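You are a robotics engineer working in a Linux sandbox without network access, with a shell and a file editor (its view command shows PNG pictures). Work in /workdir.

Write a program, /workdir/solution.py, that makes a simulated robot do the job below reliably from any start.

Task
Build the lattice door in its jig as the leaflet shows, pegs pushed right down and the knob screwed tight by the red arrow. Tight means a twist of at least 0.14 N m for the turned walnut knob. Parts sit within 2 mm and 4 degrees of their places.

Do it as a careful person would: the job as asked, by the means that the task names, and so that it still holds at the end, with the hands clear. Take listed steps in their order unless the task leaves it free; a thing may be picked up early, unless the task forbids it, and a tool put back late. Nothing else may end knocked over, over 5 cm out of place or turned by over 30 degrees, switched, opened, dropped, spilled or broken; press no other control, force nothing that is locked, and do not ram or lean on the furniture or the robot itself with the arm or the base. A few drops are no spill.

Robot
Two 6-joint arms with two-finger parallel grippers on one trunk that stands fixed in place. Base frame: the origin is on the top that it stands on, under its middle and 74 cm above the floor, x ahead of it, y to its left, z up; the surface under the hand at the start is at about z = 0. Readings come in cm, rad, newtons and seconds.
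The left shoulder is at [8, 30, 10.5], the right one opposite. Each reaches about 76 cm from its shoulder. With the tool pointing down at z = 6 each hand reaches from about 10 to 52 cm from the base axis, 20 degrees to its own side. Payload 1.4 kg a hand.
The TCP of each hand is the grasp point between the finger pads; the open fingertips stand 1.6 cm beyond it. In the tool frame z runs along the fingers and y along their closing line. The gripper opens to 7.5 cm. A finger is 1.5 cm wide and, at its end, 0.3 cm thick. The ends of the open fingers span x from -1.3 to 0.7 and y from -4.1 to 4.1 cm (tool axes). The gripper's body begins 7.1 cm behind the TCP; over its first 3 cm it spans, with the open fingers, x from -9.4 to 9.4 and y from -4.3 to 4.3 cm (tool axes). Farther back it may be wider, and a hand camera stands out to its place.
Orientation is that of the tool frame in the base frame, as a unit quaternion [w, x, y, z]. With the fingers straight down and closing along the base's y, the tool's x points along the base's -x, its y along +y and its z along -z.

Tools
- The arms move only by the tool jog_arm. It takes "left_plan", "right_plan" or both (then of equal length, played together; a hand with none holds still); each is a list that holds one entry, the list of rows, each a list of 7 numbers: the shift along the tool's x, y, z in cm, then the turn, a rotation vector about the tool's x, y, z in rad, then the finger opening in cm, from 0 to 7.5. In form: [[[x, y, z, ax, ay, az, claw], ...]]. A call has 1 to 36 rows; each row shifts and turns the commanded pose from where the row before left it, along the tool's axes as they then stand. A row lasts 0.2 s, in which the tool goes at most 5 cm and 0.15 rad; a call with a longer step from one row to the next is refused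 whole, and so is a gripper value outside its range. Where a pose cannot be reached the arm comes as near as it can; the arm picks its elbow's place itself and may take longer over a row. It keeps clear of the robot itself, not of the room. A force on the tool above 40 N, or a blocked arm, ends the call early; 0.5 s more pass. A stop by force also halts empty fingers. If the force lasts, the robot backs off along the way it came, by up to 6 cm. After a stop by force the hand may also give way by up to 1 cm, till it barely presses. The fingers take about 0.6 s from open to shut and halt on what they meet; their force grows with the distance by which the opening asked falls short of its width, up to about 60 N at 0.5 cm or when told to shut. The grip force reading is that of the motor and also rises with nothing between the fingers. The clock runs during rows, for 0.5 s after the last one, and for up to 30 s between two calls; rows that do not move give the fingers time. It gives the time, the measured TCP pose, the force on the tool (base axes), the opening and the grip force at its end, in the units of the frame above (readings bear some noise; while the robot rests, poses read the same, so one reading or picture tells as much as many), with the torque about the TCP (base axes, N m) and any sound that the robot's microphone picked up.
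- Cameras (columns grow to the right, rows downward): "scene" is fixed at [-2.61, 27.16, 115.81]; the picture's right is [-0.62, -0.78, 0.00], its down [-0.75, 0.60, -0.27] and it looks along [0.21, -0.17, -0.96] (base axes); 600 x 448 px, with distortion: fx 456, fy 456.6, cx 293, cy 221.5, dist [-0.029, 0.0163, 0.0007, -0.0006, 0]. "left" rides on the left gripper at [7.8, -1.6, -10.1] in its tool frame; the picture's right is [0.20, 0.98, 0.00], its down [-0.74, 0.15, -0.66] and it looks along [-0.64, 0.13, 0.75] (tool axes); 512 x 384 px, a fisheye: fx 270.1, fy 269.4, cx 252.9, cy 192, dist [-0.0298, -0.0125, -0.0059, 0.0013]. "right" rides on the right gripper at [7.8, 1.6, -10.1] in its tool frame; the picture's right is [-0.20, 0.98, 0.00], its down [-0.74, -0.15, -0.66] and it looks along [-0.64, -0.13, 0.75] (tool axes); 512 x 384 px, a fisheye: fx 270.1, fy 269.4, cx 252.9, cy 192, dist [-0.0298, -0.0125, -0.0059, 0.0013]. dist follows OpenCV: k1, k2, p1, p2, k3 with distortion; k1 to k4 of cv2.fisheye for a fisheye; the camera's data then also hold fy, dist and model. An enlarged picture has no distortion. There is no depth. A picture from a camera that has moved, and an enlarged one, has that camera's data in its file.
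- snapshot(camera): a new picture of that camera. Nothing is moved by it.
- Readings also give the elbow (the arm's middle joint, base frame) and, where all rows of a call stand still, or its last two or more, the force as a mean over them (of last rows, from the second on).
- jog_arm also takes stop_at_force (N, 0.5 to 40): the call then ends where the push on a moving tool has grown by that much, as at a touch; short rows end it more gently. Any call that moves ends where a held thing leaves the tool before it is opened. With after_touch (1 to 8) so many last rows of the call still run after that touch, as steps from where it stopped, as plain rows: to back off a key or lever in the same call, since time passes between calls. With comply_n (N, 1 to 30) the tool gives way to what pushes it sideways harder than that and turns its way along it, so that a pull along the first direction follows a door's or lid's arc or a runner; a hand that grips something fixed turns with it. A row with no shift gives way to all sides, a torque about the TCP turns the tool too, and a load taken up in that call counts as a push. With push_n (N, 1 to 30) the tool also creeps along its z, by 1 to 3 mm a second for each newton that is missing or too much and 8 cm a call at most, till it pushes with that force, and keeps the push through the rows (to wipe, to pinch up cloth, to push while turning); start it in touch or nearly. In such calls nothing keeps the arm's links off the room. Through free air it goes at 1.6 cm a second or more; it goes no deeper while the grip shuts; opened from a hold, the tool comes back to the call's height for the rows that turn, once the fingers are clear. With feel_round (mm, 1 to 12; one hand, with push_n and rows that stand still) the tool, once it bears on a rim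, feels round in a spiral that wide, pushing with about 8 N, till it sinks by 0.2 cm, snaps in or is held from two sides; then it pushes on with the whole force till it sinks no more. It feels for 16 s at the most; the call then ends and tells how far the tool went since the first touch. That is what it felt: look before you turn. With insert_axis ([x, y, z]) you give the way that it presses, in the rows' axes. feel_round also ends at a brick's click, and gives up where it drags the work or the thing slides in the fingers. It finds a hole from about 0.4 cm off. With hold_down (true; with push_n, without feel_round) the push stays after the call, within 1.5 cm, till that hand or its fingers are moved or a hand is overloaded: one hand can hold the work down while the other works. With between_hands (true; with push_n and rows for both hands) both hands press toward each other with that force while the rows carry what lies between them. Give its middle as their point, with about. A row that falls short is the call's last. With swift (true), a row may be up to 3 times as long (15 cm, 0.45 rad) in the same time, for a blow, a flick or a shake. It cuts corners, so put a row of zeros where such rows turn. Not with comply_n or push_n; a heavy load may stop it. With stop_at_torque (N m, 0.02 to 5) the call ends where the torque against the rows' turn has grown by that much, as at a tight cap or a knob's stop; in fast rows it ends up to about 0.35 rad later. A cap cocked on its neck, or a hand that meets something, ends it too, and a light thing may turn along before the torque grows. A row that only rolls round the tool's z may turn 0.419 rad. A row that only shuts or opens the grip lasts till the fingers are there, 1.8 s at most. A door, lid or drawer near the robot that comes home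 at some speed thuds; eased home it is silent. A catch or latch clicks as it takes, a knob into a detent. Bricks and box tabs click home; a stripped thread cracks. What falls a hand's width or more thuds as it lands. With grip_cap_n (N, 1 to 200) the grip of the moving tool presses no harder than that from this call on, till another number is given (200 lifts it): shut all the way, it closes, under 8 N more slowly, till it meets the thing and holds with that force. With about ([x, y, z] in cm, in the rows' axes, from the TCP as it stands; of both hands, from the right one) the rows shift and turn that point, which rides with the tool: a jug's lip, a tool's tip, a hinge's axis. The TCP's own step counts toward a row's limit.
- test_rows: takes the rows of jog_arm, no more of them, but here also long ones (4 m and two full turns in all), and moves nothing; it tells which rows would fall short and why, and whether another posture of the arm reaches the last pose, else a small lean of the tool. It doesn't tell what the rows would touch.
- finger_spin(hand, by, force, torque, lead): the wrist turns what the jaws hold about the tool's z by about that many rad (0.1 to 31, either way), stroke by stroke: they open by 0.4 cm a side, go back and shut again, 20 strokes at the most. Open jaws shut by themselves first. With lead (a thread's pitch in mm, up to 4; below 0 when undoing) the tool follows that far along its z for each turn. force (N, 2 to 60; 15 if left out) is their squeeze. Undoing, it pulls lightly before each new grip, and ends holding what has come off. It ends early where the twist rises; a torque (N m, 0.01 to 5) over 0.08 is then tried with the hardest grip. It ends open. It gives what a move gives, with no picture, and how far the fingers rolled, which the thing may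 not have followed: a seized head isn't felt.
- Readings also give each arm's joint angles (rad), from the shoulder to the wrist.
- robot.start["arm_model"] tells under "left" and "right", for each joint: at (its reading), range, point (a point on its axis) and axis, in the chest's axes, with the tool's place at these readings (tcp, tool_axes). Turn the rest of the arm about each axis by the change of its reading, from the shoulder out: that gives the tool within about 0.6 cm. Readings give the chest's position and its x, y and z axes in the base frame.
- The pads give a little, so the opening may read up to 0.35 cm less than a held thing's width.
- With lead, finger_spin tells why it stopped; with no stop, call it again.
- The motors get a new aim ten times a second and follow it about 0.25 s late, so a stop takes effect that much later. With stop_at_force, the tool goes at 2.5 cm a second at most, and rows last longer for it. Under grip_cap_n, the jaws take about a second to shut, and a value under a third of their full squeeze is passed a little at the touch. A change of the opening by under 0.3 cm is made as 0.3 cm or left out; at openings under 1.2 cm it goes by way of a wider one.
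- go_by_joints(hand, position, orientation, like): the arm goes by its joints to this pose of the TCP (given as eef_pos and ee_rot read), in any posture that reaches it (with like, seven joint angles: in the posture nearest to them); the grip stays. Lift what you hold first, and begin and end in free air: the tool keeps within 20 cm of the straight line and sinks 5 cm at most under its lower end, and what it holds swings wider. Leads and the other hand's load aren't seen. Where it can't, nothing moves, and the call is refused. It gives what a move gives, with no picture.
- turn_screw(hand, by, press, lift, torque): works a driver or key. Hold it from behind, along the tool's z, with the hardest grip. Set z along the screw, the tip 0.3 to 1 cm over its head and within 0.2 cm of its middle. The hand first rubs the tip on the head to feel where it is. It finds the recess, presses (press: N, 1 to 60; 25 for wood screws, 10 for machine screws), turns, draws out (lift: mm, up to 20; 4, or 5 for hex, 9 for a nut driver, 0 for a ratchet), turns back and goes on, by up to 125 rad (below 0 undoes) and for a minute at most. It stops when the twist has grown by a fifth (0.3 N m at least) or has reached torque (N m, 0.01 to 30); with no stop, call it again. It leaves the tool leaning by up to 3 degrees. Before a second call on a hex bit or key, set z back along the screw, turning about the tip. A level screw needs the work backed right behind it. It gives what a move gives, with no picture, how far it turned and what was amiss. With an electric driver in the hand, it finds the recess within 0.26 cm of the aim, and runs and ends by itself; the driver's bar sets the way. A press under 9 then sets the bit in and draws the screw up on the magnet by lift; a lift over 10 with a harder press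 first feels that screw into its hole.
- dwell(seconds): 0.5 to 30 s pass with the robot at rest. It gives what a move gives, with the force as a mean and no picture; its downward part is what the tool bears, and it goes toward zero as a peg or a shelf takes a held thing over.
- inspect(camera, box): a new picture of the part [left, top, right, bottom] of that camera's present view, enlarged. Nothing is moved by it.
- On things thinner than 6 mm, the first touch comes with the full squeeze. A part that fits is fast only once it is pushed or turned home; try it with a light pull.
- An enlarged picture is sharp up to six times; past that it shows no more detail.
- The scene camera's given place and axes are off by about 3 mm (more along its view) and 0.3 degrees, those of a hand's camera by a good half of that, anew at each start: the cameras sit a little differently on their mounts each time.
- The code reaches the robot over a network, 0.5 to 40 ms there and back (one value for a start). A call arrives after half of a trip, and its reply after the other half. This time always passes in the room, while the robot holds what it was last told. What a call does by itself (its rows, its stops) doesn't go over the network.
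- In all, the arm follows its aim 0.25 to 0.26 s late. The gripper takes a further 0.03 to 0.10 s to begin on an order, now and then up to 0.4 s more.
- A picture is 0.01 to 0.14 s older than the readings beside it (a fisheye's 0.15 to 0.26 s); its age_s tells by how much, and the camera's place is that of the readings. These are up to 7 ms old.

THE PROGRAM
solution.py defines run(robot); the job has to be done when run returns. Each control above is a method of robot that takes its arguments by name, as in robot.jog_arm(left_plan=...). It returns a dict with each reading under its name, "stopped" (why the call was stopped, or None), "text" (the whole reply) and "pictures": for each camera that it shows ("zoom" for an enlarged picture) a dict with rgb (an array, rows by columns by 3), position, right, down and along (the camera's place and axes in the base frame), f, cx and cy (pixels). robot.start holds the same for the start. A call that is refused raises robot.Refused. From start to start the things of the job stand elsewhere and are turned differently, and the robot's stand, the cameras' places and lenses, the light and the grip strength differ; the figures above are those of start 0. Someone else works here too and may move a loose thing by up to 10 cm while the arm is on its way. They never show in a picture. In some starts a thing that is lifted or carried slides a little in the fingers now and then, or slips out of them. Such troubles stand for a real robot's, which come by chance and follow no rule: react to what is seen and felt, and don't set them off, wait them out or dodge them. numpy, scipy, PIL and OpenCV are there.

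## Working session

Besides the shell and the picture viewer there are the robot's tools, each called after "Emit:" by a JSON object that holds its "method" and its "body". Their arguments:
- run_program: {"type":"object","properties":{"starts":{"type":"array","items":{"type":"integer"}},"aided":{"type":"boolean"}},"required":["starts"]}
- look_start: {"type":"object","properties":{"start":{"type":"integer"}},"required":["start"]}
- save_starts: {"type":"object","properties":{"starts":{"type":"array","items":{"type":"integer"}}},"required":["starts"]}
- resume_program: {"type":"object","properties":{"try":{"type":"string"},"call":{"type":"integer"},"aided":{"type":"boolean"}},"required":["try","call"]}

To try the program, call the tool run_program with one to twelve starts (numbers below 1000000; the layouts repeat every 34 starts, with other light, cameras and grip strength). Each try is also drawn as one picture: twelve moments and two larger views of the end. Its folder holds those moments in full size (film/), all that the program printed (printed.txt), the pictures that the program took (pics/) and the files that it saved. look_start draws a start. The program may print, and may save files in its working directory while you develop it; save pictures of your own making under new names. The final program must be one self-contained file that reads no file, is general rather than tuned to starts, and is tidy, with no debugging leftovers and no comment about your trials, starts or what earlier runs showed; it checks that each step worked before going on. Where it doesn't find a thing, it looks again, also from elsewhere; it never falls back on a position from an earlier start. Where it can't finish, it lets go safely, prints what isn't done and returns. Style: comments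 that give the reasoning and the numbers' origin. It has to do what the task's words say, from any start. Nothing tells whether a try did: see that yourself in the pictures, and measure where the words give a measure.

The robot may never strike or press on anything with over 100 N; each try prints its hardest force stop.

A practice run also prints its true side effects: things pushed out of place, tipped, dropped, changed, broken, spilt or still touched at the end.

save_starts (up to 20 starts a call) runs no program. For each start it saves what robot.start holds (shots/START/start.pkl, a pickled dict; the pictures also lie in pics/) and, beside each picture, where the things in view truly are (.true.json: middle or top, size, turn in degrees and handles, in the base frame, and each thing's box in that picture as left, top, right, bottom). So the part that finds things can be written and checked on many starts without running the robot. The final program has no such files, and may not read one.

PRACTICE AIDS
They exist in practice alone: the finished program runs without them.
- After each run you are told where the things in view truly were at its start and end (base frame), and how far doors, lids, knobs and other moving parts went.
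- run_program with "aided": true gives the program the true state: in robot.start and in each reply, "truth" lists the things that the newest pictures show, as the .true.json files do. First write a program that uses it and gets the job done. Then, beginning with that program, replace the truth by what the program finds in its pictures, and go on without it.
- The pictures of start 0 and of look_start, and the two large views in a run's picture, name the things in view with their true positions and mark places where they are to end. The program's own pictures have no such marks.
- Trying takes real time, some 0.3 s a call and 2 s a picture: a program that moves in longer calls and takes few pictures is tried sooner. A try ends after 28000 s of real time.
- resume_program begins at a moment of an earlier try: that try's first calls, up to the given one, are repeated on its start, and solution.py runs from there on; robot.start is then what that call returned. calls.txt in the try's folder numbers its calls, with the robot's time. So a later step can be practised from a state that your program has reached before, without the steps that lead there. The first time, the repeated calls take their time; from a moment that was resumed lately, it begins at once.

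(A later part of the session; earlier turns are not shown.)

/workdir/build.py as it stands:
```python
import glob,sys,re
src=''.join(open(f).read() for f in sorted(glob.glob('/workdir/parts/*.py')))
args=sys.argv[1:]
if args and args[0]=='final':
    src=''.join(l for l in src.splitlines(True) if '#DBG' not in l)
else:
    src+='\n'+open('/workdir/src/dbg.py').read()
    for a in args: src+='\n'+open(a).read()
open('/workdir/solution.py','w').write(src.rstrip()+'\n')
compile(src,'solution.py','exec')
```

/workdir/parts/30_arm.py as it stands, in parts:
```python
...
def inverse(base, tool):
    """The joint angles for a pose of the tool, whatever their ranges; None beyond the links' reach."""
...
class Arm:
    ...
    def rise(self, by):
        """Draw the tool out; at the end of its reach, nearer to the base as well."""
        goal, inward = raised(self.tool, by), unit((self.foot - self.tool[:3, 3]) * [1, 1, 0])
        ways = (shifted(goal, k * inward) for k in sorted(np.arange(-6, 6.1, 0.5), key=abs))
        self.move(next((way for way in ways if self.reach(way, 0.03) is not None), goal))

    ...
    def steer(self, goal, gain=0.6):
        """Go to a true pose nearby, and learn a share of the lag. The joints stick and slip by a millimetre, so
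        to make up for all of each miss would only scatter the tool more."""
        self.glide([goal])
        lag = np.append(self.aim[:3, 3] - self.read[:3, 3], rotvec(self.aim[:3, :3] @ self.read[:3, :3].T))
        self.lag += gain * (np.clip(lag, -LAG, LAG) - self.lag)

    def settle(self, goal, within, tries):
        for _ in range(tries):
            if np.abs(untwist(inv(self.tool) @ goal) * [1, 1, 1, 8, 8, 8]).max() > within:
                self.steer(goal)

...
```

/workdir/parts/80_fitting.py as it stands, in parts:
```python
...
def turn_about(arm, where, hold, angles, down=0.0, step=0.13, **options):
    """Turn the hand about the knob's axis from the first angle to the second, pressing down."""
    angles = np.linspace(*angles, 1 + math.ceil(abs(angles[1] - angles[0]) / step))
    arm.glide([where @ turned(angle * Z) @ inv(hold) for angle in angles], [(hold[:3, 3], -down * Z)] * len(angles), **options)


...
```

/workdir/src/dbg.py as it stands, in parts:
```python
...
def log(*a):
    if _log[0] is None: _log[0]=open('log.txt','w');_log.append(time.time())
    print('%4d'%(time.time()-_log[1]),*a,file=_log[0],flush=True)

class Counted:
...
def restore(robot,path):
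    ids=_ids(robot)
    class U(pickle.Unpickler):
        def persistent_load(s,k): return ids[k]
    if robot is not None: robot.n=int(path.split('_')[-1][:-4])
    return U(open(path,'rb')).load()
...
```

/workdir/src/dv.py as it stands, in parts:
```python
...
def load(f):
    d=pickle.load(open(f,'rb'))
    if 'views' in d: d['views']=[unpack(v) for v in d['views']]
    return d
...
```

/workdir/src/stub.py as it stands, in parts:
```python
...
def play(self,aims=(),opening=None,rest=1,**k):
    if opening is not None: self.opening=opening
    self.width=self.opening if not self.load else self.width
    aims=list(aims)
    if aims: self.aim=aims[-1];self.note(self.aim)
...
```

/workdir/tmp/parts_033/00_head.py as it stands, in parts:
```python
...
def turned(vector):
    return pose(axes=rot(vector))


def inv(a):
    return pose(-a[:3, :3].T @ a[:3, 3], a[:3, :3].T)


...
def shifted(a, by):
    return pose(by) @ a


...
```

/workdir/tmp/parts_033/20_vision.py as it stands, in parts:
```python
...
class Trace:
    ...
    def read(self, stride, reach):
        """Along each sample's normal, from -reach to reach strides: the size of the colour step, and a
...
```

```bash
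cd /workdir; cat parts/80_fitting*
```

```text
# ------------------------------------------------------------------------------------------------- fitting

# The play of the joints is less than the arms' stick and slip, so each part is led in by touch, as by hand. It
# comes down with one end raised (lift), leaning (roll) and set back (along, across), till its lowest corner is
# below the height at which it has to fit between others (entry) by sink. It slides till that corner meets the
# walls, is laid level and righted along them, and then goes down. The frame has walls on one side only.
Lead = collections.namedtuple("Lead", "entry sink lift roll along across sides")
STILE_LEAD = Lead(0.54, 0.54, 0.9, 0, 0.3, 0.1, (-1,))
BAR_LEAD = Lead(1.2, 0.17, 0.5, 0.35, 0.25, 0.22, (1, -1))
LEADS = {STUDDED: STILE_LEAD, PLAIN: STILE_LEAD, RAIL: Lead(0.8, 0.8, 1.15, 0, 0.3, 0.14, (1,)),
         PEG: Lead(1.6, 0.15, 0, 0.3, 0, 0.3, (1, -1)), LONG: BAR_LEAD, SHORT: BAR_LEAD,
         BRACE: Lead(1.2, 0.4, 0.7, 0, 0.35, 0, (1,)), KNOB: Lead(0.8, 0, 0, 0, 0, 0, (1,))}


def door(bench):
    return [(JIG, bench.jig)] + [(thing.kind.shape, thing.pose) for thing in bench.placed.values()]


def refit(bench, views, slots, doubt=0.05):
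    """Fit parts of the door anew, within its plane."""
    for slot in slots:
        thing = bench.placed[slot]
        others = [(JIG, bench.jig, -0.03)] + [(t.kind.shape, t.pose, -0.01) for t in bench.placed.values() if t is not thing]
        fit = match(views, [(thing.kind.shape, thing.pose)], thing.pose,
                    [doubt, doubt, 1e-3, 1e-4, 1e-4, 1e-4 if thing.kind.round else doubt / thing.kind.half[0]], others)
        if fit.score > 0.12:
            thing.pose = fit.motion @ thing.pose
        if slot is list(bench.placed)[-1] or fit.score < 0.3 or gap(fit.motion, np.eye(4))[1] > 0.003: log("  refit %s %.2f %d" % (thing.kind.name, fit.score, fit.support), 10 * deg(untwist(inv(bench.jig @ slot.pose) @ thing.pose))[[0, 1, 5]] * [1, 1, 0.1], fit.covariance is not None and 10 * np.sqrt(np.diag(fit.covariance))[:2])  #DBG


def review(bench, arm, slot, where, turn=0.0):
    """Look at the newest part from aslant (from a side that is turned by turn) and from above, and learn how the
    door's parts now lie. Returns the part's pose, if it shows, and the views from above."""
    kind, corners = slot.kind, apply(bench.jig, [(a * 11, b * 13.5, BOARD) for a, b in CORNERS])
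    points = carried(where, kind.spheres)[:, :3]
    points, newest = np.vstack([points + 2.5 * way for way in (X, Y, -X, -Y)]), [(kind.shape, where, 0.3)]
    slants = [where[:3, :3] @ rot(turn * Z) @ rot(slant * X) @ Z for slant in (-0.7, 0.7)]
    choices = [c for distance in (19, 25, 32) for side in slants for c in bench.vantages(arm, points, distance, side)[:4]]
    aslant = [bench.view(arm, points)] if bench.go_to_one(arm, choices) else []
    if aslant and not arm.locate(aslant + [bench.view(arm)], door(bench), newest):
        aslant = []
    if not any(bench.go_to_one(arm, bench.vantages(arm, corners, distance + 3 * abs(turn))) for distance in (25, 30, 35)):
        return None, []
    views = [bench.view(arm, np.vstack([corner, blend(pose(corner), bench.jig, 1.08)[:3, 3] + BOARD * Z,
                                        (corner + corners) / 2])) for corner in corners]
    if not arm.locate(views, [(JIG, bench.jig)], bench.bodies(0.1)[1:] + newest):
        return None, []
    refit(bench, views, bench.placed)
    tilt = 0.1 / max(kind.half[0], 2.5)
    fit = match(aslant + views, [(kind.shape, where)], where, [0.08, 0.08, 0.2, 0.03, tilt, tilt / 2], bench.bodies(-0.02))
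    ends = apply(where, np.outer((-1, 1), kind.half * X))  #DBG
    log("  review %.2f %d" % (fit.score, fit.support), len(aslant), np.round(10 * (apply(fit.motion, ends) - ends), 1).tolist())  #DBG
    for view in aslant: dump("review", view, fit)  #DBG
    return (fit.motion @ where if fit.sound else None), views


def confirm(bench, arm, slot):
    """Book the newest part as home if one of three reviews finds it there: its ends within 0.19 cm of their places
    and no more than 0.15 cm too high. Otherwise it counts as loose again."""
    kind, ends, seen = slot.kind, np.outer((-1, 1), slot.kind.half * X), None
    for turn in (0, 0.8, -0.8):
        where = slot_pose(bench, slot)
        found, views = review(bench, arm, slot, where, turn)
        if found is not None:
            seen, misses = found, apply(found, ends) - apply(where, ends)
            if np.abs(misses[:, :2]).max() < 0.19 and misses[:, 2].max() < 0.15:
                bench.placed[slot] = Thing(kind, where)
                return refit(bench, views, [slot])
    if seen is not None:
        bench.loose.append(Thing(kind, seen))
    raise Trouble(f"the {kind.name} is not home")


def watch(bench, arm, where, leaning):
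    """A hand's camera hardly sees how high the ends of a part in its own fingers are. So the other hand goes
    to look on from the side, clear of the part's way: from here, by a leaning pose, to its place."""
    other, kind = bench.other(arm), arm.load
    postures = (arm.reach(part @ inv(arm.hold), -1) for part in (shifted(where, 5 * Z), leaning, where))
    here, lean, home = (arm.spheres(arm.q if q is None else q) for q in postures)
    points = apply(where, np.outer((-1, -0.7, 0, 0.7, 1), kind.half * X) + Z)
    abeam, choices = (arm.tool if kind.round else where)[:3, 1], []  # the fingers' closing line
    for distance in (22, 28, 35, 42):
        for tool, q in bench.vantages(other, points, distance + 0.4 * kind.half[0]):
            eye = apply(tool, other.mount[:3, 3])
            sight = unit(eye - points[2])
            hidden = shaded(eye, points, np.vstack([home[home[:, 3] > 1.5], other.trunk(q)])).mean()
            if abs(sight @ abeam) > 0.3 and sight[2] > 0.45 and hidden < 0.5:
                cost = distance / 25 - 3 * min(abs(sight @ abeam), 0.65) - sight[2] + 3 * hidden + framing(other, tool, points)
                choices.append((cost, tool, q))
    choices.sort(key=lambda choice: choice[0])
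    return bench.go_to_one(other, [choice[1:] for choice in choices], np.vstack([here, lean, home]))


def side_view(bench, arm, kind, where):
    """The watching hand's view of a part over the door, with that hand's place put right by the door."""
    points = carried(where, kind.spheres)[:, :3]
    view = bench.view(arm, np.vstack([points + 3.5 * way for way in (X, Y, -X, -Y)]))
    before = arm.tool  #DBG
    fit = arm.locate([view, bench.view(arm, apply(bench.jig, JIG.rows[:, :3]))], door(bench), [(kind.shape, where, 0.15)])
    log("  side", fit and "%.2f %d" % (fit.score, fit.support), (arm.tool - before)[:3, 3], "eye", unit(view.camera[:3, 3] - where[:3, 3]) @ where[:3, :3])  #DBG
    dump("side", view, fit)  #DBG
    return [view] if fit else []


def align(bench, arm, watched):
    """Over the door, learn where the hand truly is and how the part sits in it."""
    kind = arm.load
    views = close_ups(bench, arm, kind, arm.tool @ arm.hold)
    held, before = [(kind.shape, arm.tool @ arm.hold, 0.1)], arm.tool
    fit = arm.locate(views + [bench.view(arm)], door(bench), held)
    log("  align", fit and "%.2f %d" % (fit.score, fit.support), (arm.tool - before)[:3, 3], fit and deg(np.sqrt(np.diag(fit.covariance))))  #DBG
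    dump("align", views[0], fit)  #DBG
    beside = side_view(bench, bench.other(arm), kind, arm.tool @ arm.hold) if watched else []
    if beside:
        measure_hold(bench, arm, beside, [2, 0.3, 2, 0.3, 1.5, 0.3])
    return fit is not None and measure_hold(bench, arm, views + beside, [0.5, 1, 0.3, 1, 0.1, 1])


class Guide:
    """Moves a held part about its place. Its state tells how the leading corner is shifted (along, across, height)
    and the part turned about it (lift, roll, swerve), and how hard it pushes (forth, aside, down) and where
    (spot: 1 at the leading end, -1 at the other). Forth and aside are toward the walls."""

    def __init__(self, arm, where, end, side):
        self.arm, self.where, self.signs, kind = arm, where, np.array([end, side, 1]), arm.load
        self.corner = kind.half * [0 if kind.round else end, side * (kind is not BRACE), -1]
        self.length = 2 * kind.half[0]
        self.state = dict.fromkeys("along across height lift roll swerve forth aside down spot".split(), 0.0)

    def tool(self, along, across, height, lift, roll, swerve, **_):
        end, side, _ = self.signs
        axes = rot(-end * side * swerve / self.length * Z) @ rot(end * lift / self.length * Y) @ rot(-side * roll * X)
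        return self.where @ pose(self.corner + self.signs * (along, across, height), axes) @ pose(-self.corner) @ inv(self.arm.hold)

    def push(self, forth, aside, down, spot, **_):
        return apply(self.arm.hold, self.corner * [spot, 1, 1]), self.where[:3, :3] @ (self.signs * (forth, aside, -down))

    def steer(self, **changes):
        self.state.update(changes)
        self.arm.steer(self.tool(**self.state))

    def go(self, *legs):
        """Each leg is a number of rows and the changes that are made evenly over them."""
        states = []
        for rows, changes in legs:
            states += [{key: value + k / rows * (changes.get(key, value) - value) for key, value in self.state.items()}
                       for k in range(1, rows + 1)]
            self.state = states[-1]
        self.arm.glide([self.tool(**state) for state in states], [self.push(**state) for state in states])
        self.tell()  #DBG

    def tell(self, tag=""):  #DBG
        now = inv(self.where) @ self.arm.tool @ self.arm.hold  #DBG
        log("   %-5s" % tag, np.round(10 * (apply(now, self.corner) - self.corner) * self.signs, 1), "far", np.round(10 * (apply(now, self.corner * [-1, 1, 1]) - self.corner * [-1, 1, 1]) * self.signs, 1)[1:], "roll %.1f" % np.degrees(rotvec(now[:3, :3])[0]))  #DBG

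    def offset(self):
        """How far the part's middle is from home, along and across."""
        return ((inv(self.where) @ self.arm.tool @ self.arm.hold)[:3, 3] * self.signs)[:2]

    def height(self):
        """How far the higher end is from home."""
        ends = np.outer((1, -1), self.corner * X)
        return (apply(inv(self.where) @ self.arm.tool @ self.arm.hold, ends) - ends)[:, 2].max()


def lead_in(bench, guide, lead, watched):
    """One try at bringing a part home. Wood slides on wood at about half the force that presses it."""
    arm, kind = guide.arm, guide.arm.load
    guide.steer(height=lead.entry + 1.5)
    align(bench, arm, watched)
    guide.steer(along=-lead.along, across=-lead.across, lift=lead.lift, roll=lead.roll, spot=1, height=lead.entry + 1.2,
                swerve=-0.25 * lead.across * bool(lead.lift))
    guide.steer(height=lead.entry + 0.7)
    align(bench, arm, False)
    guide.steer(height=lead.entry + 0.3)
    guide.tell("above")  #DBG
    guide.go((3, dict(height=lead.entry - lead.sink)), (2, dict(down=1.2 * (kind is not BRACE))))
    if lead.lift:
        # On its slope, a leaning corner runs to the wall by itself; the far end must not follow it over the rim.
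        beside = dict(across=-0.04, swerve=-lead.across) if lead.roll else {}
        guide.go((6, dict(along=0, forth=2.8 if lead.roll else 2, **beside)))
        guide.go((5, dict(lift=0, spot=0, down=2, forth=1.5)))
    if lead.across:
        guide.go((5, dict(across=0, swerve=0, aside=1.5 if lead.roll else 3, forth=0.7 * guide.state["forth"])))
    else:
        guide.go((1, dict(spot=-1, down=1.5)), (3, dict(swerve=0.15)), (6, dict(swerve=-0.15)), (3, dict(swerve=0, spot=0)))
    if lead.roll:
        guide.go((8, dict(roll=0, down=2.5, forth=0.5 * guide.state["forth"], aside=1)))
    guide.go((2, dict(forth=0, aside=0, down=3)), (3, dict(height=min(guide.state["height"], max(guide.height() - 0.3, 0)))))
    for k in range(8):
        if guide.height() < 0.45 or not lead.roll:
            align(bench, arm, watched)
            guide.tell("seen")  #DBG
        height = guide.height()
        if height < 0.15 or height > lead.entry - 0.25 and k > (0 if lead.roll else 1):
            break
        # Rock it all round, and the most toward its place.
        pushes = np.clip(-15 * guide.offset(), -3, 3) + (2 + 0.5 * k) * np.array([(-1, 0), (0, -1), (1, 0), (0, 1)])
        guide.go((1, dict(height=max(height - 0.2, 0))), *[(3, dict(forth=a, aside=b)) for a, b in (*pushes, (0, 0))])
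    return guide.height() < (0.15 if watched else 0.3)


def press_in(bench, arm, where, lead, side, watched):
    """Lead a part in, from either end in turn, and press it home."""
    for attempt in range(6):
        guide = Guide(arm, where, (1, -1)[attempt % 2], side)
        log("  attempt", attempt, guide.signs, deg(arm.lag))  #DBG
        if lead_in(bench, guide, lead, watched):
            guide.go((3, dict(height=0, down=10 if arm.load is PEG else 5)), (2, {}), (3, dict(down=0.5)))
            return
        guide.go((2, dict(forth=0, aside=0, down=0)), (5, dict(height=lead.entry + 1.5)))
    raise Trouble(f"the {arm.load.name} does not go in")


def sweep(bench, arm, where, hold):
    """How far to either side the hand can be turned about the knob's axis, in steps of 0.1 rad."""
    room = bench.room(arm)

    def free(angle):
        q = arm.reach(where @ turned(angle * Z) @ inv(hold), 0.15)
        return q is not None and room.clearance(arm.spheres(q, 5, False)) > 0.2 and arm.allowed(q)

    return [max(itertools.takewhile(free, way * 0.1 * np.arange(40)), key=abs, default=0.0) for way in (1, -1)]


def turn_about(arm, where, hold, angles, down=0.0, step=0.13, **options):
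    """Turn the hand about the knob's axis from the first angle to the second, pressing down."""
    angles = np.linspace(*angles, 1 + math.ceil(abs(angles[1] - angles[0]) / step))
    arm.glide([where @ turned(angle * Z) @ inv(hold) for angle in angles], [(hold[:3, 3], -down * Z)] * len(angles), **options)


def knob_gap(bench, arm, slot, height):
    """Learn where the hand is, and measure how high the knob stands over its stile."""
    where = shifted(slot_pose(bench, slot), height * Z)
    views, knob = close_ups(bench, arm, KNOB, where) + [bench.view(arm)], [(KNOB.shape, where, 0.2)]
    before = arm.tool  #DBG
    arm.locate(views, door(bench), knob)
    fit = match(views[:1], [(KNOB.shape, where)], where, [0.02, 0.02, 0.15, 0.003, 0.003, 1e-4], bench.bodies(-0.02))
    log("  knob %.2f %d" % (fit.score, fit.support), (fit.motion @ where - where)[:3, 3] + height * Z, "arm", (arm.tool - before)[:3, 3])  #DBG
    dump("knob", views[0], fit)  #DBG
    return height + (fit.motion @ where - where)[2, 3] if fit.sound else None


def wrench(arm, tag):  #DBG
    r = arm.reply; q = inverse(arm.base, arm.aim)  #DBG
    log("  WRENCH", tag, "F", r[arm.name + "_wrist_force"], "T", r[arm.name + "_ft_torque"], "lag", (q - arm.q) * STIFFNESS, "w %.2f f %.1f" % (arm.width, r[arm.name + "_finger_force"]), [l for l in r["text"].splitlines() if not l.startswith(("left_", "right_", "chest", "time"))])  #DBG


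def screw_on(bench, arm, slot, where, watched):
    guide, entry = Guide(arm, where, 1, 0), LEADS[KNOB].entry
    guide.steer(height=entry + 1.2)
    align(bench, arm, watched)
    guide.steer(height=entry + 0.4)
    align(bench, arm, watched)
    guide.state.update(height=entry + 0.25)
    arm.settle(guide.tool(**guide.state), 0.04, 6)
    guide.tell("above")  #DBG
    guide.signs = np.ones(3)
    guide.corner = KNOB.half * -Z
    guide.go((3, dict(height=entry - 0.1)), (2, dict(down=2.5)))
    bench.park(bench.other(arm))
    first, last = sweep(bench, arm, where, arm.hold)
    log("  sweep", first, last)  #DBG
    height = entry - 0.1
    turn_about(arm, shifted(where, height * Z), arm.hold, (0, last), 2.5)
    guide.where = where @ turned(last * Z)
    for a, b in ((1, 0), (-1, 0), (0, 1), (0, -1), (0, 0)):  #DBG
        guide.go((3, dict(forth=2.5 * a, aside=2.5 * b)))  #DBG
        align(bench, arm, False)  #DBG
        guide.tell("push")  #DBG
    hold = pose(arm.hold[2, 3] * Z, swung(arm.hold[:3, 2], -Z) @ arm.hold[:3, :3])
    arm.load = arm.hold = None
    for k in range(14):
        arm.play(opening=5, rest=1)
        turn_about(arm, shifted(where, height * Z), hold, (last, first))
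        arm.steer(shifted(where, height * Z) @ turned(first * Z) @ inv(hold))
        before, height = height, max(knob_gap(bench, arm, slot, height) or height, 0)
        arm.settle(shifted(where, height * Z) @ turned(first * Z) @ inv(hold), 0.06, 3)
        arm.play(opening=0, rest=1, grip_cap_n=8)
        wrench(arm, "shut")  #DBG
        turn_about(arm, shifted(where, height * Z), hold, (first, last), 1.5)
        wrench(arm, "end")  #DBG
        if height < 0.1 and before - height < 0.02:
            break
    checkpoint(bench, "seated")  #DBG
    save("knob.pkl", where=where, hold=hold, first=first, last=last, arm=arm.name)  #DBG


def insert(bench, arm, slot, grip):
    kind, where, lead = slot.kind, slot_pose(bench, slot), LEADS[slot.kind]
    carry_over(bench, arm, grip, where)
    if kind.round:
        arm.hold = arm.hold @ turned(heading(arm.hold[1, :3]) * Z - math.pi / 2 * Z)
        where = where @ turned(heading((inv(where) @ arm.tool @ arm.hold)[:3, 0]) * Z)
    leaning = {side: where @ pose((lead.entry + 1) * Z) @ turned(-side * lead.roll * X) for side in lead.sides}
    side = max(leaning, key=lambda s: slack(arm.reach(leaning[s] @ inv(arm.hold), -1)))
    watched = watch(bench, arm, where, leaning[side])
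    log("  watched", watched)  #DBG
    if kind is KNOB:
        screw_on(bench, arm, slot, where, watched)
    else:
        press_in(bench, arm, where, lead, side, watched)
    bench.hints.append(where[:3, 3])
    let_go(arm, SPARES[1])
    confirm(bench, arm, slot)
    bench.hints.pop()
```

```bash
cd /workdir; ls runs | tail -12; ls runs/034_start1 | grep -v '^d0' ; tail -75 runs/034_start1/log.txt | cut -c1-260; ls src | tail -50
```

```text
031_start8
032_start0
033_start0
033_start2
034_start1
034_start13
034_start2
034_start22
034_start29
034_start3
034_start5
034_start8
calls.txt
cp_1766.pkl
cp_2410.pkl
cp_2865.pkl
cp_301.pkl
cp_3101.pkl
cp_447.pkl
cp_528.pkl
cp_645.pkl
cp_971.pkl
film
film.png
knob.pkl
log.txt
pics
printed.txt
scan.pkl
solution.py
1237   hold 0.72 40 [ 0.008  0.001  0.002 -0.057 -0.069  0.005] sd [0.007 0.012 0.009 0.197 0.224 0.205]
1237   hold 0.52 95 [-0.006 -0.002 -0.005 -0.09   0.114  0.044] sd [0.003 0.004 0.003 0.222 0.113 0.575]
1240    above [-0.8 -0.  10.5] far [-0.  10.5] roll -0.1
1241          [ 0.7 -0.3  6.3] far [-0.3  6.3] roll -0.1
1243   sweep 2.0 -2.0
1247          [3.7 2.2 5.9] far [2.2 5.9] roll 0.3
1248   align 0.64 1326 [0.134 0.073 0.063] [0.004 0.004 0.005 0.03  0.046 0.015]
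1248   hold 0.63 55 [-0.03   0.01   0.028  0.362 -0.171  0.136] sd [0.012 0.004 0.017 0.17  0.117 0.573]
1248    push  [ 1.4 -0.1  5.9] far [-0.1  5.9] roll -0.3
1250          [-0.1  1.3  6.3] far [1.3 6.3] roll 0.1
1251   align 0.65 1325 [-0.242 -0.21  -0.04 ] [0.004 0.004 0.005 0.03  0.045 0.015]
1251   hold 0.66 55 [ 0.    -0.     0.009  0.039 -0.1    0.242] sd [0.012 0.004 0.017 0.161 0.112 0.565]
1251    push  [ 1.5 -0.2  5.7] far [-0.2  5.7] roll -0.0
1252          [3.4 3.2 6.2] far [3.2 6.2] roll 0.7
1253   align 0.65 1322 [0.024 0.14  0.004] [0.004 0.004 0.005 0.03  0.045 0.015]
1253   hold 0.67 55 [ 0.005 -0.003 -0.003  0.134  0.113  0.045] sd [0.012 0.004 0.017 0.165 0.108 0.563]
1253    push  [ 1.5 -0.1  5.8] far [-0.1  5.8] roll 0.2
1254          [ 3.3 -1.   5.7] far [-1.   5.7] roll -0.2
1255   align 0.66 1321 [ 0.114 -0.204  0.04 ] [0.004 0.004 0.005 0.03  0.045 0.015]
1255   hold 0.65 55 [-0.001  0.001  0.001  0.05   0.108  0.029] sd [0.012 0.004 0.017 0.165 0.108 0.566]
1255    push  [ 1.8 -0.3  5.8] far [-0.3  5.8] roll 0.1
1256          [2.8 3.1 6.2] far [3.1 6.2] roll 0.3
1257   align 0.64 1322 [-0.011  0.124 -0.004] [0.004 0.004 0.006 0.032 0.046 0.016]
1257   hold 0.68 55 [-0.     0.    -0.001  0.05   0.057  0.099] sd [0.012 0.004 0.017 0.161 0.108 0.565]
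1257    push  [ 1.6 -0.1  5.7] far [-0.1  5.7] roll 0.0
1260   knob 0.06 80 [-0.033 -0.008  0.401] arm [-0.109 -0.021  0.002]
1261   WRENCH shut F [-0.3, -0.2, -0.5] T [0.0, -0.03, -0.02] lag [-0.53   0.299  0.204 -0.065  0.001 -0.133] w 2.69 f 8.9 ["left joints allow a turn about the tool's z of: [4.189, -0.175]"]
1267   WRENCH end F [-0.5, -1.1, 1.9] T [-0.05, 0.05, 0.03] lag [-0.105  0.137  0.92  -0.001 -0.082  0.017] w 2.69 f 9.2 ["left joints allow a turn about the tool's z of: [0.175, -4.189]"]
1270   knob 0.06 80 [-0.014  0.013  0.708] arm [-0.083 -0.006  0.009]
1271   WRENCH shut F [-1.5, 0.2, -0.8] T [-0.01, -0.01, -0.02] lag [-0.898  0.59   0.018 -0.107 -0.023 -0.162] w 2.72 f 6.4 ["left joints allow a turn about the tool's z of: [4.189, -0.175]"]
1276   WRENCH end F [0.3, -1.6, 0.6] T [-0.07, 0.0, 0.03] lag [-0.46   0.338  0.981 -0.062 -0.156 -0.065] w 2.69 f 6.2 ["left joints allow a turn about the tool's z of: [0.175, -4.189]"]
1279   knob 0.06 82 [-0.02   0.013  0.597] arm [-0.119 -0.018  0.038]
1281   WRENCH shut F [-1.2, 1.1, 0.2] T [-0.04, 0.02, -0.01] lag [-0.483 -0.089  0.6   -0.143 -0.005 -0.154] w 2.69 f 9.9 ["left joints allow a turn about the tool's z of: [4.189, -0.175]"]
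1287   WRENCH end F [-1.8, -1.9, 1.4] T [-0.08, 0.01, 0.06] lag [-0.811  0.001  1.495 -0.065 -0.159 -0.093] w 2.69 f 10.0 ["left joints allow a turn about the tool's z of: [0.175, -4.189]"]
1290   knob 0.04 80 [-0.015 -0.002  0.488] arm [-0.082  0.007  0.054]
1291   WRENCH shut F [-0.3, -0.2, 0.0] T [0.04, 0.02, 0.03] lag [-1.153 -0.117  1.349 -0.232 -0.019 -0.209] w 2.69 f 6.0 ["left joints allow a turn about the tool's z of: [4.189, -0.175]"]
1297   WRENCH end F [-0.9, -0.1, 0.0] T [0.01, 0.01, 0.04] lag [-0.918  0.883  0.724 -0.022 -0.119 -0.156] w 2.69 f 5.6 ["left joints allow a turn about the tool's z of: [0.175, -4.189]"]
1300   knob 0.05 80 [-0.035 -0.001  0.528] arm [-0.083  0.018  0.042]
1301   WRENCH shut F [0.3, 0.0, -0.6] T [-0.03, -0.03, -0.02] lag [-1.065  0.038  1.066 -0.161 -0.031 -0.218] w 2.69 f 10.1 ["left joints allow a turn about the tool's z of: [4.189, -0.175]"]
1306   WRENCH end F [-0.5, -1.6, 3.0] T [0.07, 0.08, 0.02] lag [-0.823  1.236  0.614  0.037 -0.092 -0.167] w 2.69 f 10.4 ["left joints allow a turn about the tool's z of: [0.175, -4.189]"]
1309   knob 0.04 80 [-0.008 -0.009  0.306] arm [-0.073 -0.025  0.048]
1311   WRENCH shut F [-1.8, 0.9, 0.5] T [0.05, 0.03, 0.01] lag [-1.337  0.359  0.699 -0.224 -0.036 -0.22 ] w 2.72 f 6.7 ["left joints allow a turn about the tool's z of: [4.189, -0.175]"]
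1317   WRENCH end F [1.0, -2.2, 1.2] T [0.05, -0.02, 0.02] lag [-0.911  0.89   0.718 -0.079 -0.065 -0.129] w 2.69 f 6.7 ["left joints allow a turn about the tool's z of: [0.175, -4.189]"]
1320   knob 0.03 81 [-0.01  -0.002  0.549] arm [-0.042 -0.017  0.027]
1321   WRENCH shut F [-1.7, 0.4, 0.3] T [0.02, -0.02, 0.05] lag [-1.261  0.474  0.628 -0.15  -0.041 -0.259] w 2.72 f 5.4 ["left joints allow a turn about the tool's z of: [4.189, -0.175]"]
1328   WRENCH end F [1.1, -0.8, 0.3] T [0.03, 0.0, 0.05] lag [-0.824  1.121  0.552 -0.031 -0.116 -0.123] w 2.72 f 5.6 ["left joints allow a turn about the tool's z of: [0.175, -4.189]"]
1331   knob 0.04 80 [ 0.011 -0.009  0.377] arm [-0.076  0.019 -0.001]
1333   WRENCH shut F [3.0, -0.8, -0.3] T [-0.01, 0.01, -0.01] lag [-1.464  0.473  0.651 -0.219 -0.053 -0.238] w 2.69 f 10.0 ["left joints allow a turn about the tool's z of: [4.189, -0.175]"]
1339   WRENCH end F [-0.6, -0.7, 1.7] T [-0.11, -0.01, 0.02] lag [-0.862  0.818  1.088 -0.123 -0.077 -0.11 ] w 2.69 f 9.4 ["left joints allow a turn about the tool's z of: [0.175, -4.189]"]
1343   knob 0.05 81 [ 0.016 -0.008  0.624] arm [0.026 0.042 0.016]
1343   WRENCH shut F [0.3, 0.3, 0.3] T [0.02, 0.0, 0.01] lag [-1.342  0.813  0.41  -0.165 -0.014 -0.227] w 2.72 f 6.7 ["left joints allow a turn about the tool's z of: [4.189, -0.175]"]
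1350   WRENCH end F [-0.5, 0.0, -1.2] T [0.0, -0.02, 0.1] lag [-1.162  1.156  0.637 -0.095 -0.141 -0.157] w 2.69 f 5.8 ["left joints allow a turn about the tool's z of: [0.175, -4.189]"]
1353   knob 0.06 80 [ 0.017 -0.     0.528] arm [-0.071  0.041  0.037]
1355   WRENCH shut F [-1.1, 1.1, -0.2] T [0.02, -0.01, 0.05] lag [-1.45   0.556  0.788 -0.274 -0.01  -0.252] w 2.69 f 10.0 ["left joints allow a turn about the tool's z of: [4.189, -0.175]"]
1361   WRENCH end F [1.0, -1.0, 0.3] T [-0.08, -0.06, 0.06] lag [-1.095  0.837  0.839 -0.08   0.025 -0.14 ] w 2.75 f 6.2 ["left joints allow a turn about the tool's z of: [0.175, -4.189]"]
1364   knob 0.05 80 [ 0.018 -0.003  0.551] arm [-0.018  0.003  0.016]
1365   WRENCH shut F [-0.6, 0.2, 0.3] T [-0.03, -0.03, 0.01] lag [-1.455  0.449  0.819 -0.19   0.011 -0.229] w 2.72 f 10.1 ["left joints allow a turn about the tool's z of: [4.189, -0.175]"]
1371   WRENCH end F [0.8, -1.1, -0.1] T [-0.02, 0.01, 0.08] lag [-1.286  1.178  0.644 -0.051  0.014 -0.163] w 2.69 f 9.4 ["left joints allow a turn about the tool's z of: [0.175, -4.189]"]
1373   knob 0.05 80 [ 0.009 -0.003  0.511] arm [-0.041 -0.047  0.045]
1375   WRENCH shut F [0.1, -0.7, -0.6] T [0.05, 0.03, 0.0] lag [-1.681  1.109  0.202 -0.203 -0.043 -0.26 ] w 2.69 f 11.5 ["left joints allow a turn about the tool's z of: [4.189, -0.175]"]
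1381   WRENCH end F [1.3, -0.7, -0.1] T [-0.04, 0.0, 0.04] lag [-1.116  1.07   0.576 -0.1    0.038 -0.094] w 2.75 f 5.9 ["left joints allow a turn about the tool's z of: [0.175, -4.189]"]
1384   knob 0.05 80 [ 0.014 -0.001  0.514] arm [-0.05  -0.008  0.038]
1385   WRENCH shut F [-0.8, 0.4, 0.7] T [0.05, -0.03, -0.05] lag [-1.748  0.62   0.949 -0.267 -0.047 -0.31 ] w 2.72 f 8.8 ["left joints allow a turn about the tool's z of: [4.189, -0.175]"]
1390   WRENCH end F [-0.2, 1.2, 0.2] T [-0.05, 0.01, 0.07] lag [-1.051  1.155  0.797 -0.092 -0.042 -0.078] w 2.72 f 8.8 ["left joints allow a turn about the tool's z of: [0.175, -4.189]"]
1394   knob 0.04 80 [ 0.005 -0.005  0.504] arm [-0.033 -0.007  0.028]
1394   WRENCH shut F [0.2, 0.5, -0.5] T [-0.04, -0.03, -0.01] lag [-1.367  0.757  1.039 -0.255 -0.006 -0.251] w 2.72 f 6.2 ["left joints allow a turn about the tool's z of: [4.189, -0.175]"]
1400   WRENCH end F [1.1, -1.0, -0.3] T [0.0, -0.03, 0.08] lag [-1.199  1.369  0.776 -0.075  0.124 -0.082] w 2.72 f 6.3 ["left joints allow a turn about the tool's z of: [0.175, -4.189]"]
1400 CHECKPOINT 3101 seated
1405   SYNC left False [ 0.224 -0.648 -0.239 -0.087 -0.363 -0.071]
1407   refit rail 0.54 341 [-0.127 -0.223 -0.273] [0.052 0.025]
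1408   refit brace 0.83 92 [ 0.113  0.213 -0.43 ] [0.24  0.042]
1408   review 0.52 195 1 [[-2.0, 0.1, 0.3], [-2.0, -0.2, 0.4]]
1414   refit brace 0.82 91 [ 0.367  0.16  -0.509] [0.241 0.041]
1414   review 0.68 205 1 [[-1.5, -0.4, -0.1], [-1.5, -0.4, 0.1]]
1414   refit knob 0.79 116 [-2.701  0.687  0.   ] [0.036 0.042]
c8.py
c9.py
dbg.py
dv.py
e1.py
e10.py
e11.py
e12.py
e13.py
e2.py
e3.py
e4.py
e5.py
e6.py
e7.py
e8.py
e9.py
ed.py
kin0.py
l1.py
plot.py
stub.py
t1.py
t10.py
t11.py
t12.py
t13.py
t14.py
t15.py
t16.py
t17.py
t18.py
t19.py
t2.py
t20.py
t21.py
t22.py
t23.py
t24.py
t25.py
t26.py
t3.py
t4.py
t5.py
t6.py
t7.py
t8.py
t9.py
xlib.py
xv.py
```

```bash
cd /workdir; cat runs/034_start1/printed.txt | cut -c1-400 | tail -30; tail -5 runs/034_start1/calls.txt | cut -c1-200; ls runs/034_start1/d0*knob*
```

```text
The door is built.
3124 2077.7 s inspect
3125 2079.2 s dwell
3126 2080.2 s dwell
3127 2080.3 s test_rows
3128 2087.2 s jog_arm
runs/034_start1/d0317_knob.jpg
runs/034_start1/d0318_knob.jpg
runs/034_start1/d0319_knob.jpg
runs/034_start1/d0320_knob.jpg
runs/034_start1/d0321_knob.jpg
runs/034_start1/d0322_knob.jpg
runs/034_start1/d0323_knob.jpg
runs/034_start1/d0324_knob.jpg
runs/034_start1/d0325_knob.jpg
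runs/034_start1/d0326_knob.jpg
runs/034_start1/d0327_knob.jpg
runs/034_start1/d0328_knob.jpg
runs/034_start1/d0329_knob.jpg
runs/034_start1/d0330_knob.jpg
```

```bash
cd /workdir; cat src/e13.py | head -30; cat > src/e14.py <<'EOF'
def run(robot):
    robot = Counted(robot, limit=900)
    bench = restore(robot, '/workdir/runs/034_start1/cp_3101.pkl')
    k = pickle.load(open('/workdir/runs/034_start1/knob.pkl','rb'))
    arm = next(a for a in bench.arms if a.name == k['arm'])
    where, hold, first, last = k['where'], k['hold'], k['first'], k['last']
    where = shifted(where, -0.2 * bench.jig[:3,0])
    log(hold)
    def wr(tag):
        r = arm.reply; q = inverse(arm.base, arm.aim)
        log(tag, "F", r[arm.name + "_wrist_force"], "T", r[arm.name + "_ft_torque"], "q6 %.4f lag %.3f" % (arm.q[5], (q - arm.q)[5] * 10), "w %.2f f %.1f" % (arm.width, r[arm.name + "_finger_force"]), [l for l in r["text"].splitlines() if not l.startswith(("left_", "right_", "chest", "time", "left joints"))])
    for cap in (15, 25, 200):
        arm.play(opening=5, rest=1)
        turn_about(arm, where, hold, (last, 0.5))
        arm.steer(where @ turned(0.5 * Z) @ inv(hold))
        arm.settle(where @ turned(0.5 * Z) @ inv(hold), 0.06, 3)
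        wr('open')
        arm.play(opening=0, rest=3, grip_cap_n=cap)
        wr('shut %d' % cap)
        a = 0.5
        for i in range(24):
            turn_about(arm, where, hold, (a, a - 0.04), 0, step=0.02, rest=3); a -= 0.04
            wr('  %.2f' % a)
            if abs(arm.reply[arm.name + "_ft_torque"][2]) > 0.27: break
        last = a
        if abs(arm.reply[arm.name + "_ft_torque"][2]) > 0.27: break
    arm.play(opening=5, rest=2)
    arm.rise(5)
EOF
python3 build.py src/e14.py
```

```text
import json
def run(robot):
    watchdog(420);t0=time.time()
    bench=Bench(robot);rng=np.random.default_rng(int(abs(robot.start['left_eef_pos'][0])*1000));R,L=bench.arms;out=[]
    def rows(arm,qs):
        aims=[forward(arm.base,q)[0] for q in qs]
        return [[untwist(inv(a)@b).tolist()+[arm.opening] for a,b in zip([arm.aim]+aims,aims)]]
    def rand():
        for _ in range(1000):
            q=rng.uniform([-2,-1.0,0.8,-0.8,-0.9,-1.9],[2,0.9,2.9,1.5,0.9,1.9]);t=forward(R.base,q)[0]
            if t[2,2]<-0.3 and 0<t[2,3]<30: break
        return q
    for a in bench.arms: a.swing([a.q,FOLDED+a.side*0.8*np.eye(6)[0]])
    boxes=[(pose(a.foot*[1,1,0]),(4.4,4.4,16)) for a in bench.arms]
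    pole=pose((-2,-1,0));room=Room(boxes+[(pole,(5.3,5.3,5)),(shifted(pole,-1.5*X),(5,4.5,60))])
    far=lambda arm,q:np.delete(arm.spheres(q),[-12,-11,-10,-9,-8],axis=0)
    for n in range(400):
        if time.time()-t0>170: break
        arm=bench.arms[n%2]
        for _ in range(300):
            q=rand();c=room.clearance(far(arm,q))
            if -0.5<c<6 and distance_between(arm.spheres(q),bench.other(arm).spheres(bench.other(arm).q))>10: break
        via=np.array([q[0]*0.5,-0.2,1.6,1.4,0,q[5]])
        qs=[via]+list(np.linspace(via,q,5)[1:])
        try: t=robot.test_rows(**{arm.name+'_plan':rows(arm,qs)})['text']
        except robot.Refused as e: t='REF '+str(e)
        out.append(('body',arm.name,np.array(qs).tolist(),t))
        if n<4: print(c,t)
    json.dump(out,open('probe.json','w'))
    for n in range(400):
```

Emit:
{"method": "resume_program", "body": {"try": "034_start1", "call": 3101, "aided": true}}

```text
start 1: the program ran to its end; ended at 2153 s after 55 calls; force stops 0; side effects: none; picture: runs/035_start1/film.png
truly, at the start (base frame, cm): studded cherry stile middle [33.9, 31.1, 1.2], turned -1.0 degrees; cherry door rail middle [35.8, 44.0, 0.8], turned 176.0 degrees; plain cherry stile middle [34.1, 36.9, 0.8], turned -7.0 degrees; cherry door rail middle [22.6, 57.8, 0.8], turned 65.0 degrees; long lattice bar middle [58.0, -19.5, 0.6], turned -112.0 degrees; long lattice bar middle [14.1, -3.2, 0.6], turned -62.0 degrees; short lattice bar middle [30.2, -39.7, 1.1], turned -82.0 degrees; short lattice bar middle [33.5, -16.5, 1.5], turned 0.0 degrees; short lattice bar middle [44.2, -15.2, 1.5], turned 84.0 degrees; pointed walnut brace middle [29.3, -13.6, 1.5], turned -180.0 degrees; walnut peg middle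 [33.1, -26.9, 2.3], turned -8.0 degrees; pointed walnut brace middle [28.3, -27.3, 1.5], turned 0.0 degrees; walnut peg middle [35.8, -31.5, 2.3], turned -90.0 degrees; pointed walnut brace middle [35.0, -21.3, 1.5], turned 178.0 degrees; walnut peg middle [50.9, -36.1, 1.4], turned -74.0 degrees; pointed walnut brace middle [18.8, -41.4, 0.6], turned 144.0 degrees
truly, at the end (base frame, cm): studded cherry stile middle [25.5, 12.1, 2.4], turned -90.0 degrees; cherry door rail middle [34.1, 23.1, 2.0], turned 180.0 degrees; plain cherry stile middle [42.6, 11.9, 2.0], turned 90.0 degrees; cherry door rail middle [34.0, 0.9, 2.0], turned 0.0 degrees; long lattice bar middle [36.5, 11.9, 2.2], turned 90.0 degrees; long lattice bar middle [31.5, 12.0, 2.2], turned -90.0 degrees; short lattice bar middle [34.0, 12.0, 2.2], turned 180.0 degrees; short lattice bar middle [34.0, 7.0, 2.2], turned 0.0 degrees; short lattice bar middle [34.0, 17.0, 2.2], turned 180.0 degrees; pointed walnut brace middle [29.0, 19.5, 2.2], turned 45.0 degrees; walnut peg middle [25.4, 1.0, 2.6], turned 56.0 degrees; pointed walnut brace middle [29.1, 4.5, 2.2], turned 135.0 degrees; pointed walnut brace middle [39.1, 4.5, 2.2], turned 45.0 degrees; walnut peg middle [42.6, 23.0, 2.6], turned 146.0 degrees; pointed walnut brace middle [39.0, 19.5, 2.2], turned -45.0 degrees; walnut peg middle [42.6, 0.9, 2.6], turned -56.0 degrees
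```

```bash
cd /workdir; cat runs/035_start1/log.txt | cut -c1-200
```

```text
   0 [[-1.    -0.009 -0.     0.   ]
 [-0.009  1.     0.     0.   ]
 [ 0.     0.    -1.     1.665]
 [ 0.     0.     0.     1.   ]]
   2 open F [-0.8, 0.3, -0.2] T [0.05, 0.01, 0.0] q6 -0.4381 lag -0.260 w 5.02 f 0.1 []
   3 shut 15 F [-0.3, 0.3, 0.9] T [0.1, 0.0, 0.01] q6 -0.4436 lag -0.205 w 2.69 f 14.8 []
   5   0.46 F [-1.5, 0.6, 0.5] T [-0.01, 0.04, 0.13] q6 -0.4272 lag -0.029 w 2.69 f 14.5 []
   7   0.42 F [-0.5, 1.2, 0.0] T [-0.01, 0.04, 0.15] q6 -0.3967 lag 0.012 w 2.69 f 14.5 []
   8   0.38 F [-0.4, 0.3, 0.5] T [-0.01, -0.02, 0.14] q6 -0.3596 lag -0.013 w 2.69 f 14.8 []
  10   0.34 F [0.0, 0.1, -0.7] T [-0.04, -0.02, 0.13] q6 -0.3270 lag 0.008 w 2.69 f 14.3 []
  12   0.30 F [-0.7, 0.9, 0.4] T [-0.06, 0.03, 0.11] q6 -0.2920 lag 0.003 w 2.69 f 14.9 []
  13   0.26 F [-0.4, 1.0, 0.5] T [0.01, 0.03, 0.09] q6 -0.2489 lag -0.084 w 2.69 f 14.4 []
  14   0.22 F [0.8, 0.9, -0.9] T [-0.03, -0.01, 0.15] q6 -0.2208 lag -0.019 w 2.69 f 14.7 []
  16   0.18 F [-0.2, 0.5, 0.8] T [0.01, 0.01, 0.15] q6 -0.1857 lag -0.026 w 2.66 f 13.8 []
  17   0.14 F [-0.5, 0.1, 0.0] T [0.05, 0.0, 0.13] q6 -0.1559 lag 0.020 w 2.66 f 13.1 []
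  18   0.10 F [-0.6, 0.4, -0.1] T [0.01, 0.04, 0.17] q6 -0.1207 lag 0.013 w 2.69 f 14.2 []
  20   0.06 F [-0.1, 1.1, 0.9] T [0.01, 0.0, 0.17] q6 -0.0899 lag 0.049 w 2.69 f 14.3 []
  21   0.02 F [-0.2, 0.3, 0.0] T [-0.01, 0.02, 0.2] q6 -0.0524 lag 0.018 w 2.69 f 14.7 []
  22   -0.02 F [0.2, 0.3, -1.0] T [-0.03, 0.04, 0.16] q6 -0.0170 lag 0.008 w 2.69 f 14.4 []
  24   -0.06 F [1.1, -1.2, -0.3] T [-0.07, 0.04, 0.17] q6 0.0196 lag -0.014 w 2.69 f 14.8 []
  25   -0.10 F [1.0, -1.1, 0.3] T [-0.03, -0.01, 0.14] q6 0.0557 lag -0.030 w 2.69 f 14.3 []
  26   -0.14 F [0.4, 1.0, 0.1] T [-0.02, 0.01, 0.08] q6 0.0882 lag -0.011 w 2.69 f 14.0 []
  28   -0.18 F [0.1, -0.7, 0.0] T [-0.02, 0.0, 0.05] q6 0.1263 lag -0.047 w 2.69 f 13.7 []
  29   -0.22 F [0.8, -1.4, -0.7] T [0.02, 0.02, 0.07] q6 0.1573 lag -0.013 w 2.66 f 13.3 []
  31   -0.26 F [1.8, -1.5, 1.6] T [0.01, 0.04, 0.15] q6 0.1868 lag 0.038 w 2.66 f 13.6 []
  32   -0.30 F [1.8, -1.6, 1.7] T [0.0, 0.02, 0.15] q6 0.2209 lag 0.042 w 2.66 f 13.3 []
  33   -0.34 F [1.1, 0.4, 0.6] T [0.0, 0.03, 0.21] q6 0.2555 lag 0.042 w 2.69 f 13.3 []
  35   -0.38 F [0.9, -1.1, 1.4] T [-0.02, 0.0, 0.14] q6 0.2964 lag -0.020 w 2.69 f 14.1 []
  37   -0.42 F [0.1, -0.5, 1.2] T [0.05, 0.04, 0.15] q6 0.3312 lag -0.021 w 2.69 f 14.7 []
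  39   -0.46 F [1.4, -0.6, -0.5] T [-0.02, 0.05, 0.15] q6 0.3649 lag -0.010 w 2.69 f 14.9 []
  41 open F [-0.1, -0.4, -0.7] T [0.02, -0.02, -0.02] q6 -0.4419 lag -0.195 w 4.99 f 0.1 []
  42 shut 25 F [0.7, -0.4, 0.3] T [0.03, -0.03, -0.03] q6 -0.4434 lag -0.179 w 2.69 f 21.6 []
  44   0.46 F [-0.7, 0.6, -0.6] T [-0.04, 0.03, 0.21] q6 -0.4313 lag 0.048 w 2.69 f 21.1 []
  45   0.42 F [-0.1, 1.1, -0.2] T [-0.04, 0.01, 0.24] q6 -0.4020 lag 0.101 w 2.69 f 21.3 []
  47   0.38 F [-2.1, 1.4, -1.6] T [-0.13, -0.06, 0.25] q6 -0.3670 lag 0.098 w 2.69 f 21.7 []
  48   0.34 F [-0.4, 0.9, 0.2] T [-0.05, 0.03, 0.25] q6 -0.3360 lag 0.133 w 2.69 f 22.2 []
  50   0.30 F [-0.1, 1.0, 0.2] T [-0.04, 0.0, 0.27] q6 -0.2995 lag 0.113 w 2.69 f 21.6 []
  51   0.26 F [-0.3, 1.9, -0.4] T [-0.04, -0.01, 0.27] q6 -0.2698 lag 0.162 w 2.69 f 22.1 []
  53   0.22 F [-0.4, 1.1, 0.1] T [-0.04, 0.0, 0.27] q6 -0.2334 lag 0.143 w 2.69 f 22.1 []
  54   0.18 F [0.4, 0.3, -0.3] T [-0.03, 0.01, 0.22] q6 -0.1868 lag 0.021 w 2.69 f 22.2 []
  56   0.14 F [-0.3, 0.4, 0.4] T [-0.06, 0.01, 0.18] q6 -0.1521 lag 0.017 w 2.69 f 21.6 []
  57   0.10 F [-0.3, 0.8, 0.4] T [0.01, 0.01, 0.14] q6 -0.1156 lag -0.003 w 2.69 f 21.5 []
  58   0.06 F [-0.4, -0.8, -0.2] T [0.02, 0.02, 0.1] q6 -0.0765 lag -0.050 w 2.66 f 20.7 []
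  60   0.02 F [-0.9, 0.0, 0.5] T [-0.06, 0.03, 0.11] q6 -0.0447 lag -0.025 w 2.66 f 21.0 []
  61   -0.02 F [1.1, -1.5, 1.0] T [0.02, 0.03, 0.12] q6 -0.0120 lag -0.008 w 2.66 f 22.6 []
  62   -0.06 F [-0.3, 0.8, -0.5] T [-0.03, 0.01, 0.17] q6 0.0144 lag 0.073 w 2.66 f 22.0 []
  64   -0.10 F [1.4, 0.5, 0.3] T [-0.05, -0.01, 0.27] q6 0.0406 lag 0.155 w 2.66 f 22.0 []
  65   -0.14 F [-0.2, -0.4, 0.5] T [0.01, 0.02, 0.29] q6 0.0729 lag 0.176 w 2.66 f 22.8 []
```

```bash
cd /workdir; python3 - <<'EOF'
s=open('src/e14.py').read()
s=s.replace("(15, 25, 200)","(200,)").replace("range(24)","range(45)").replace("> 0.27","> 1.5").replace("a - 0.04), 0, step=0.02","a - 0.05), 0, step=0.025").replace("a -= 0.04","a -= 0.05")
open('src/e15.py','w').write(s)
EOF
python3 build.py src/e15.py
```

```text
(no output)
```

Emit:
{"method": "resume_program", "body": {"try": "034_start1", "call": 3101, "aided": true}}

```text
start 1: the program ran to its end; ended at 2154 s after 54 calls; force stops 0; side effects: none; picture: runs/036_start1/film.png
truly, at the start (base frame, cm): studded cherry stile middle [33.9, 31.1, 1.2], turned -1.0 degrees; cherry door rail middle [35.8, 44.0, 0.8], turned 176.0 degrees; plain cherry stile middle [34.1, 36.9, 0.8], turned -7.0 degrees; cherry door rail middle [22.6, 57.8, 0.8], turned 65.0 degrees; long lattice bar middle [58.0, -19.5, 0.6], turned -112.0 degrees; long lattice bar middle [14.1, -3.2, 0.6], turned -62.0 degrees; short lattice bar middle [30.2, -39.7, 1.1], turned -82.0 degrees; short lattice bar middle [33.5, -16.5, 1.5], turned 0.0 degrees; short lattice bar middle [44.2, -15.2, 1.5], turned 84.0 degrees; pointed walnut brace middle [29.3, -13.6, 1.5], turned -180.0 degrees; walnut peg middle [33.1, -26.9, 2.3], turned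 -8.0 degrees; pointed walnut brace middle [28.3, -27.3, 1.5], turned 0.0 degrees; walnut peg middle [35.8, -31.5, 2.3], turned -90.0 degrees; pointed walnut brace middle [35.0, -21.3, 1.5], turned 178.0 degrees; walnut peg middle [50.9, -36.1, 1.4], turned -74.0 degrees; pointed walnut brace middle [18.8, -41.4, 0.6], turned 144.0 degrees
truly, at the end (base frame, cm): studded cherry stile middle [25.5, 12.1, 2.4], turned -90.0 degrees; cherry door rail middle [34.1, 23.1, 2.0], turned 180.0 degrees; plain cherry stile middle [42.6, 11.9, 2.0], turned 90.0 degrees; cherry door rail middle [34.0, 0.9, 2.0], turned 0.0 degrees; long lattice bar middle [36.5, 11.9, 2.2], turned 90.0 degrees; long lattice bar middle [31.5, 12.0, 2.2], turned -90.0 degrees; short lattice bar middle [34.0, 12.0, 2.2], turned 180.0 degrees; short lattice bar middle [34.0, 7.0, 2.2], turned 0.0 degrees; short lattice bar middle [34.0, 17.0, 2.2], turned 180.0 degrees; pointed walnut brace middle [29.0, 19.5, 2.2], turned 45.0 degrees; walnut peg middle [25.4, 1.0, 2.6], turned 56.0 degrees; pointed walnut brace middle [29.1, 4.5, 2.2], turned 135.0 degrees; pointed walnut brace middle [39.1, 4.5, 2.2], turned 45.0 degrees; walnut peg middle [42.6, 23.0, 2.6], turned 146.0 degrees; pointed walnut brace middle [39.0, 19.5, 2.2], turned -45.0 degrees; walnut peg middle [42.6, 0.9, 2.6], turned -56.0 degrees
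```

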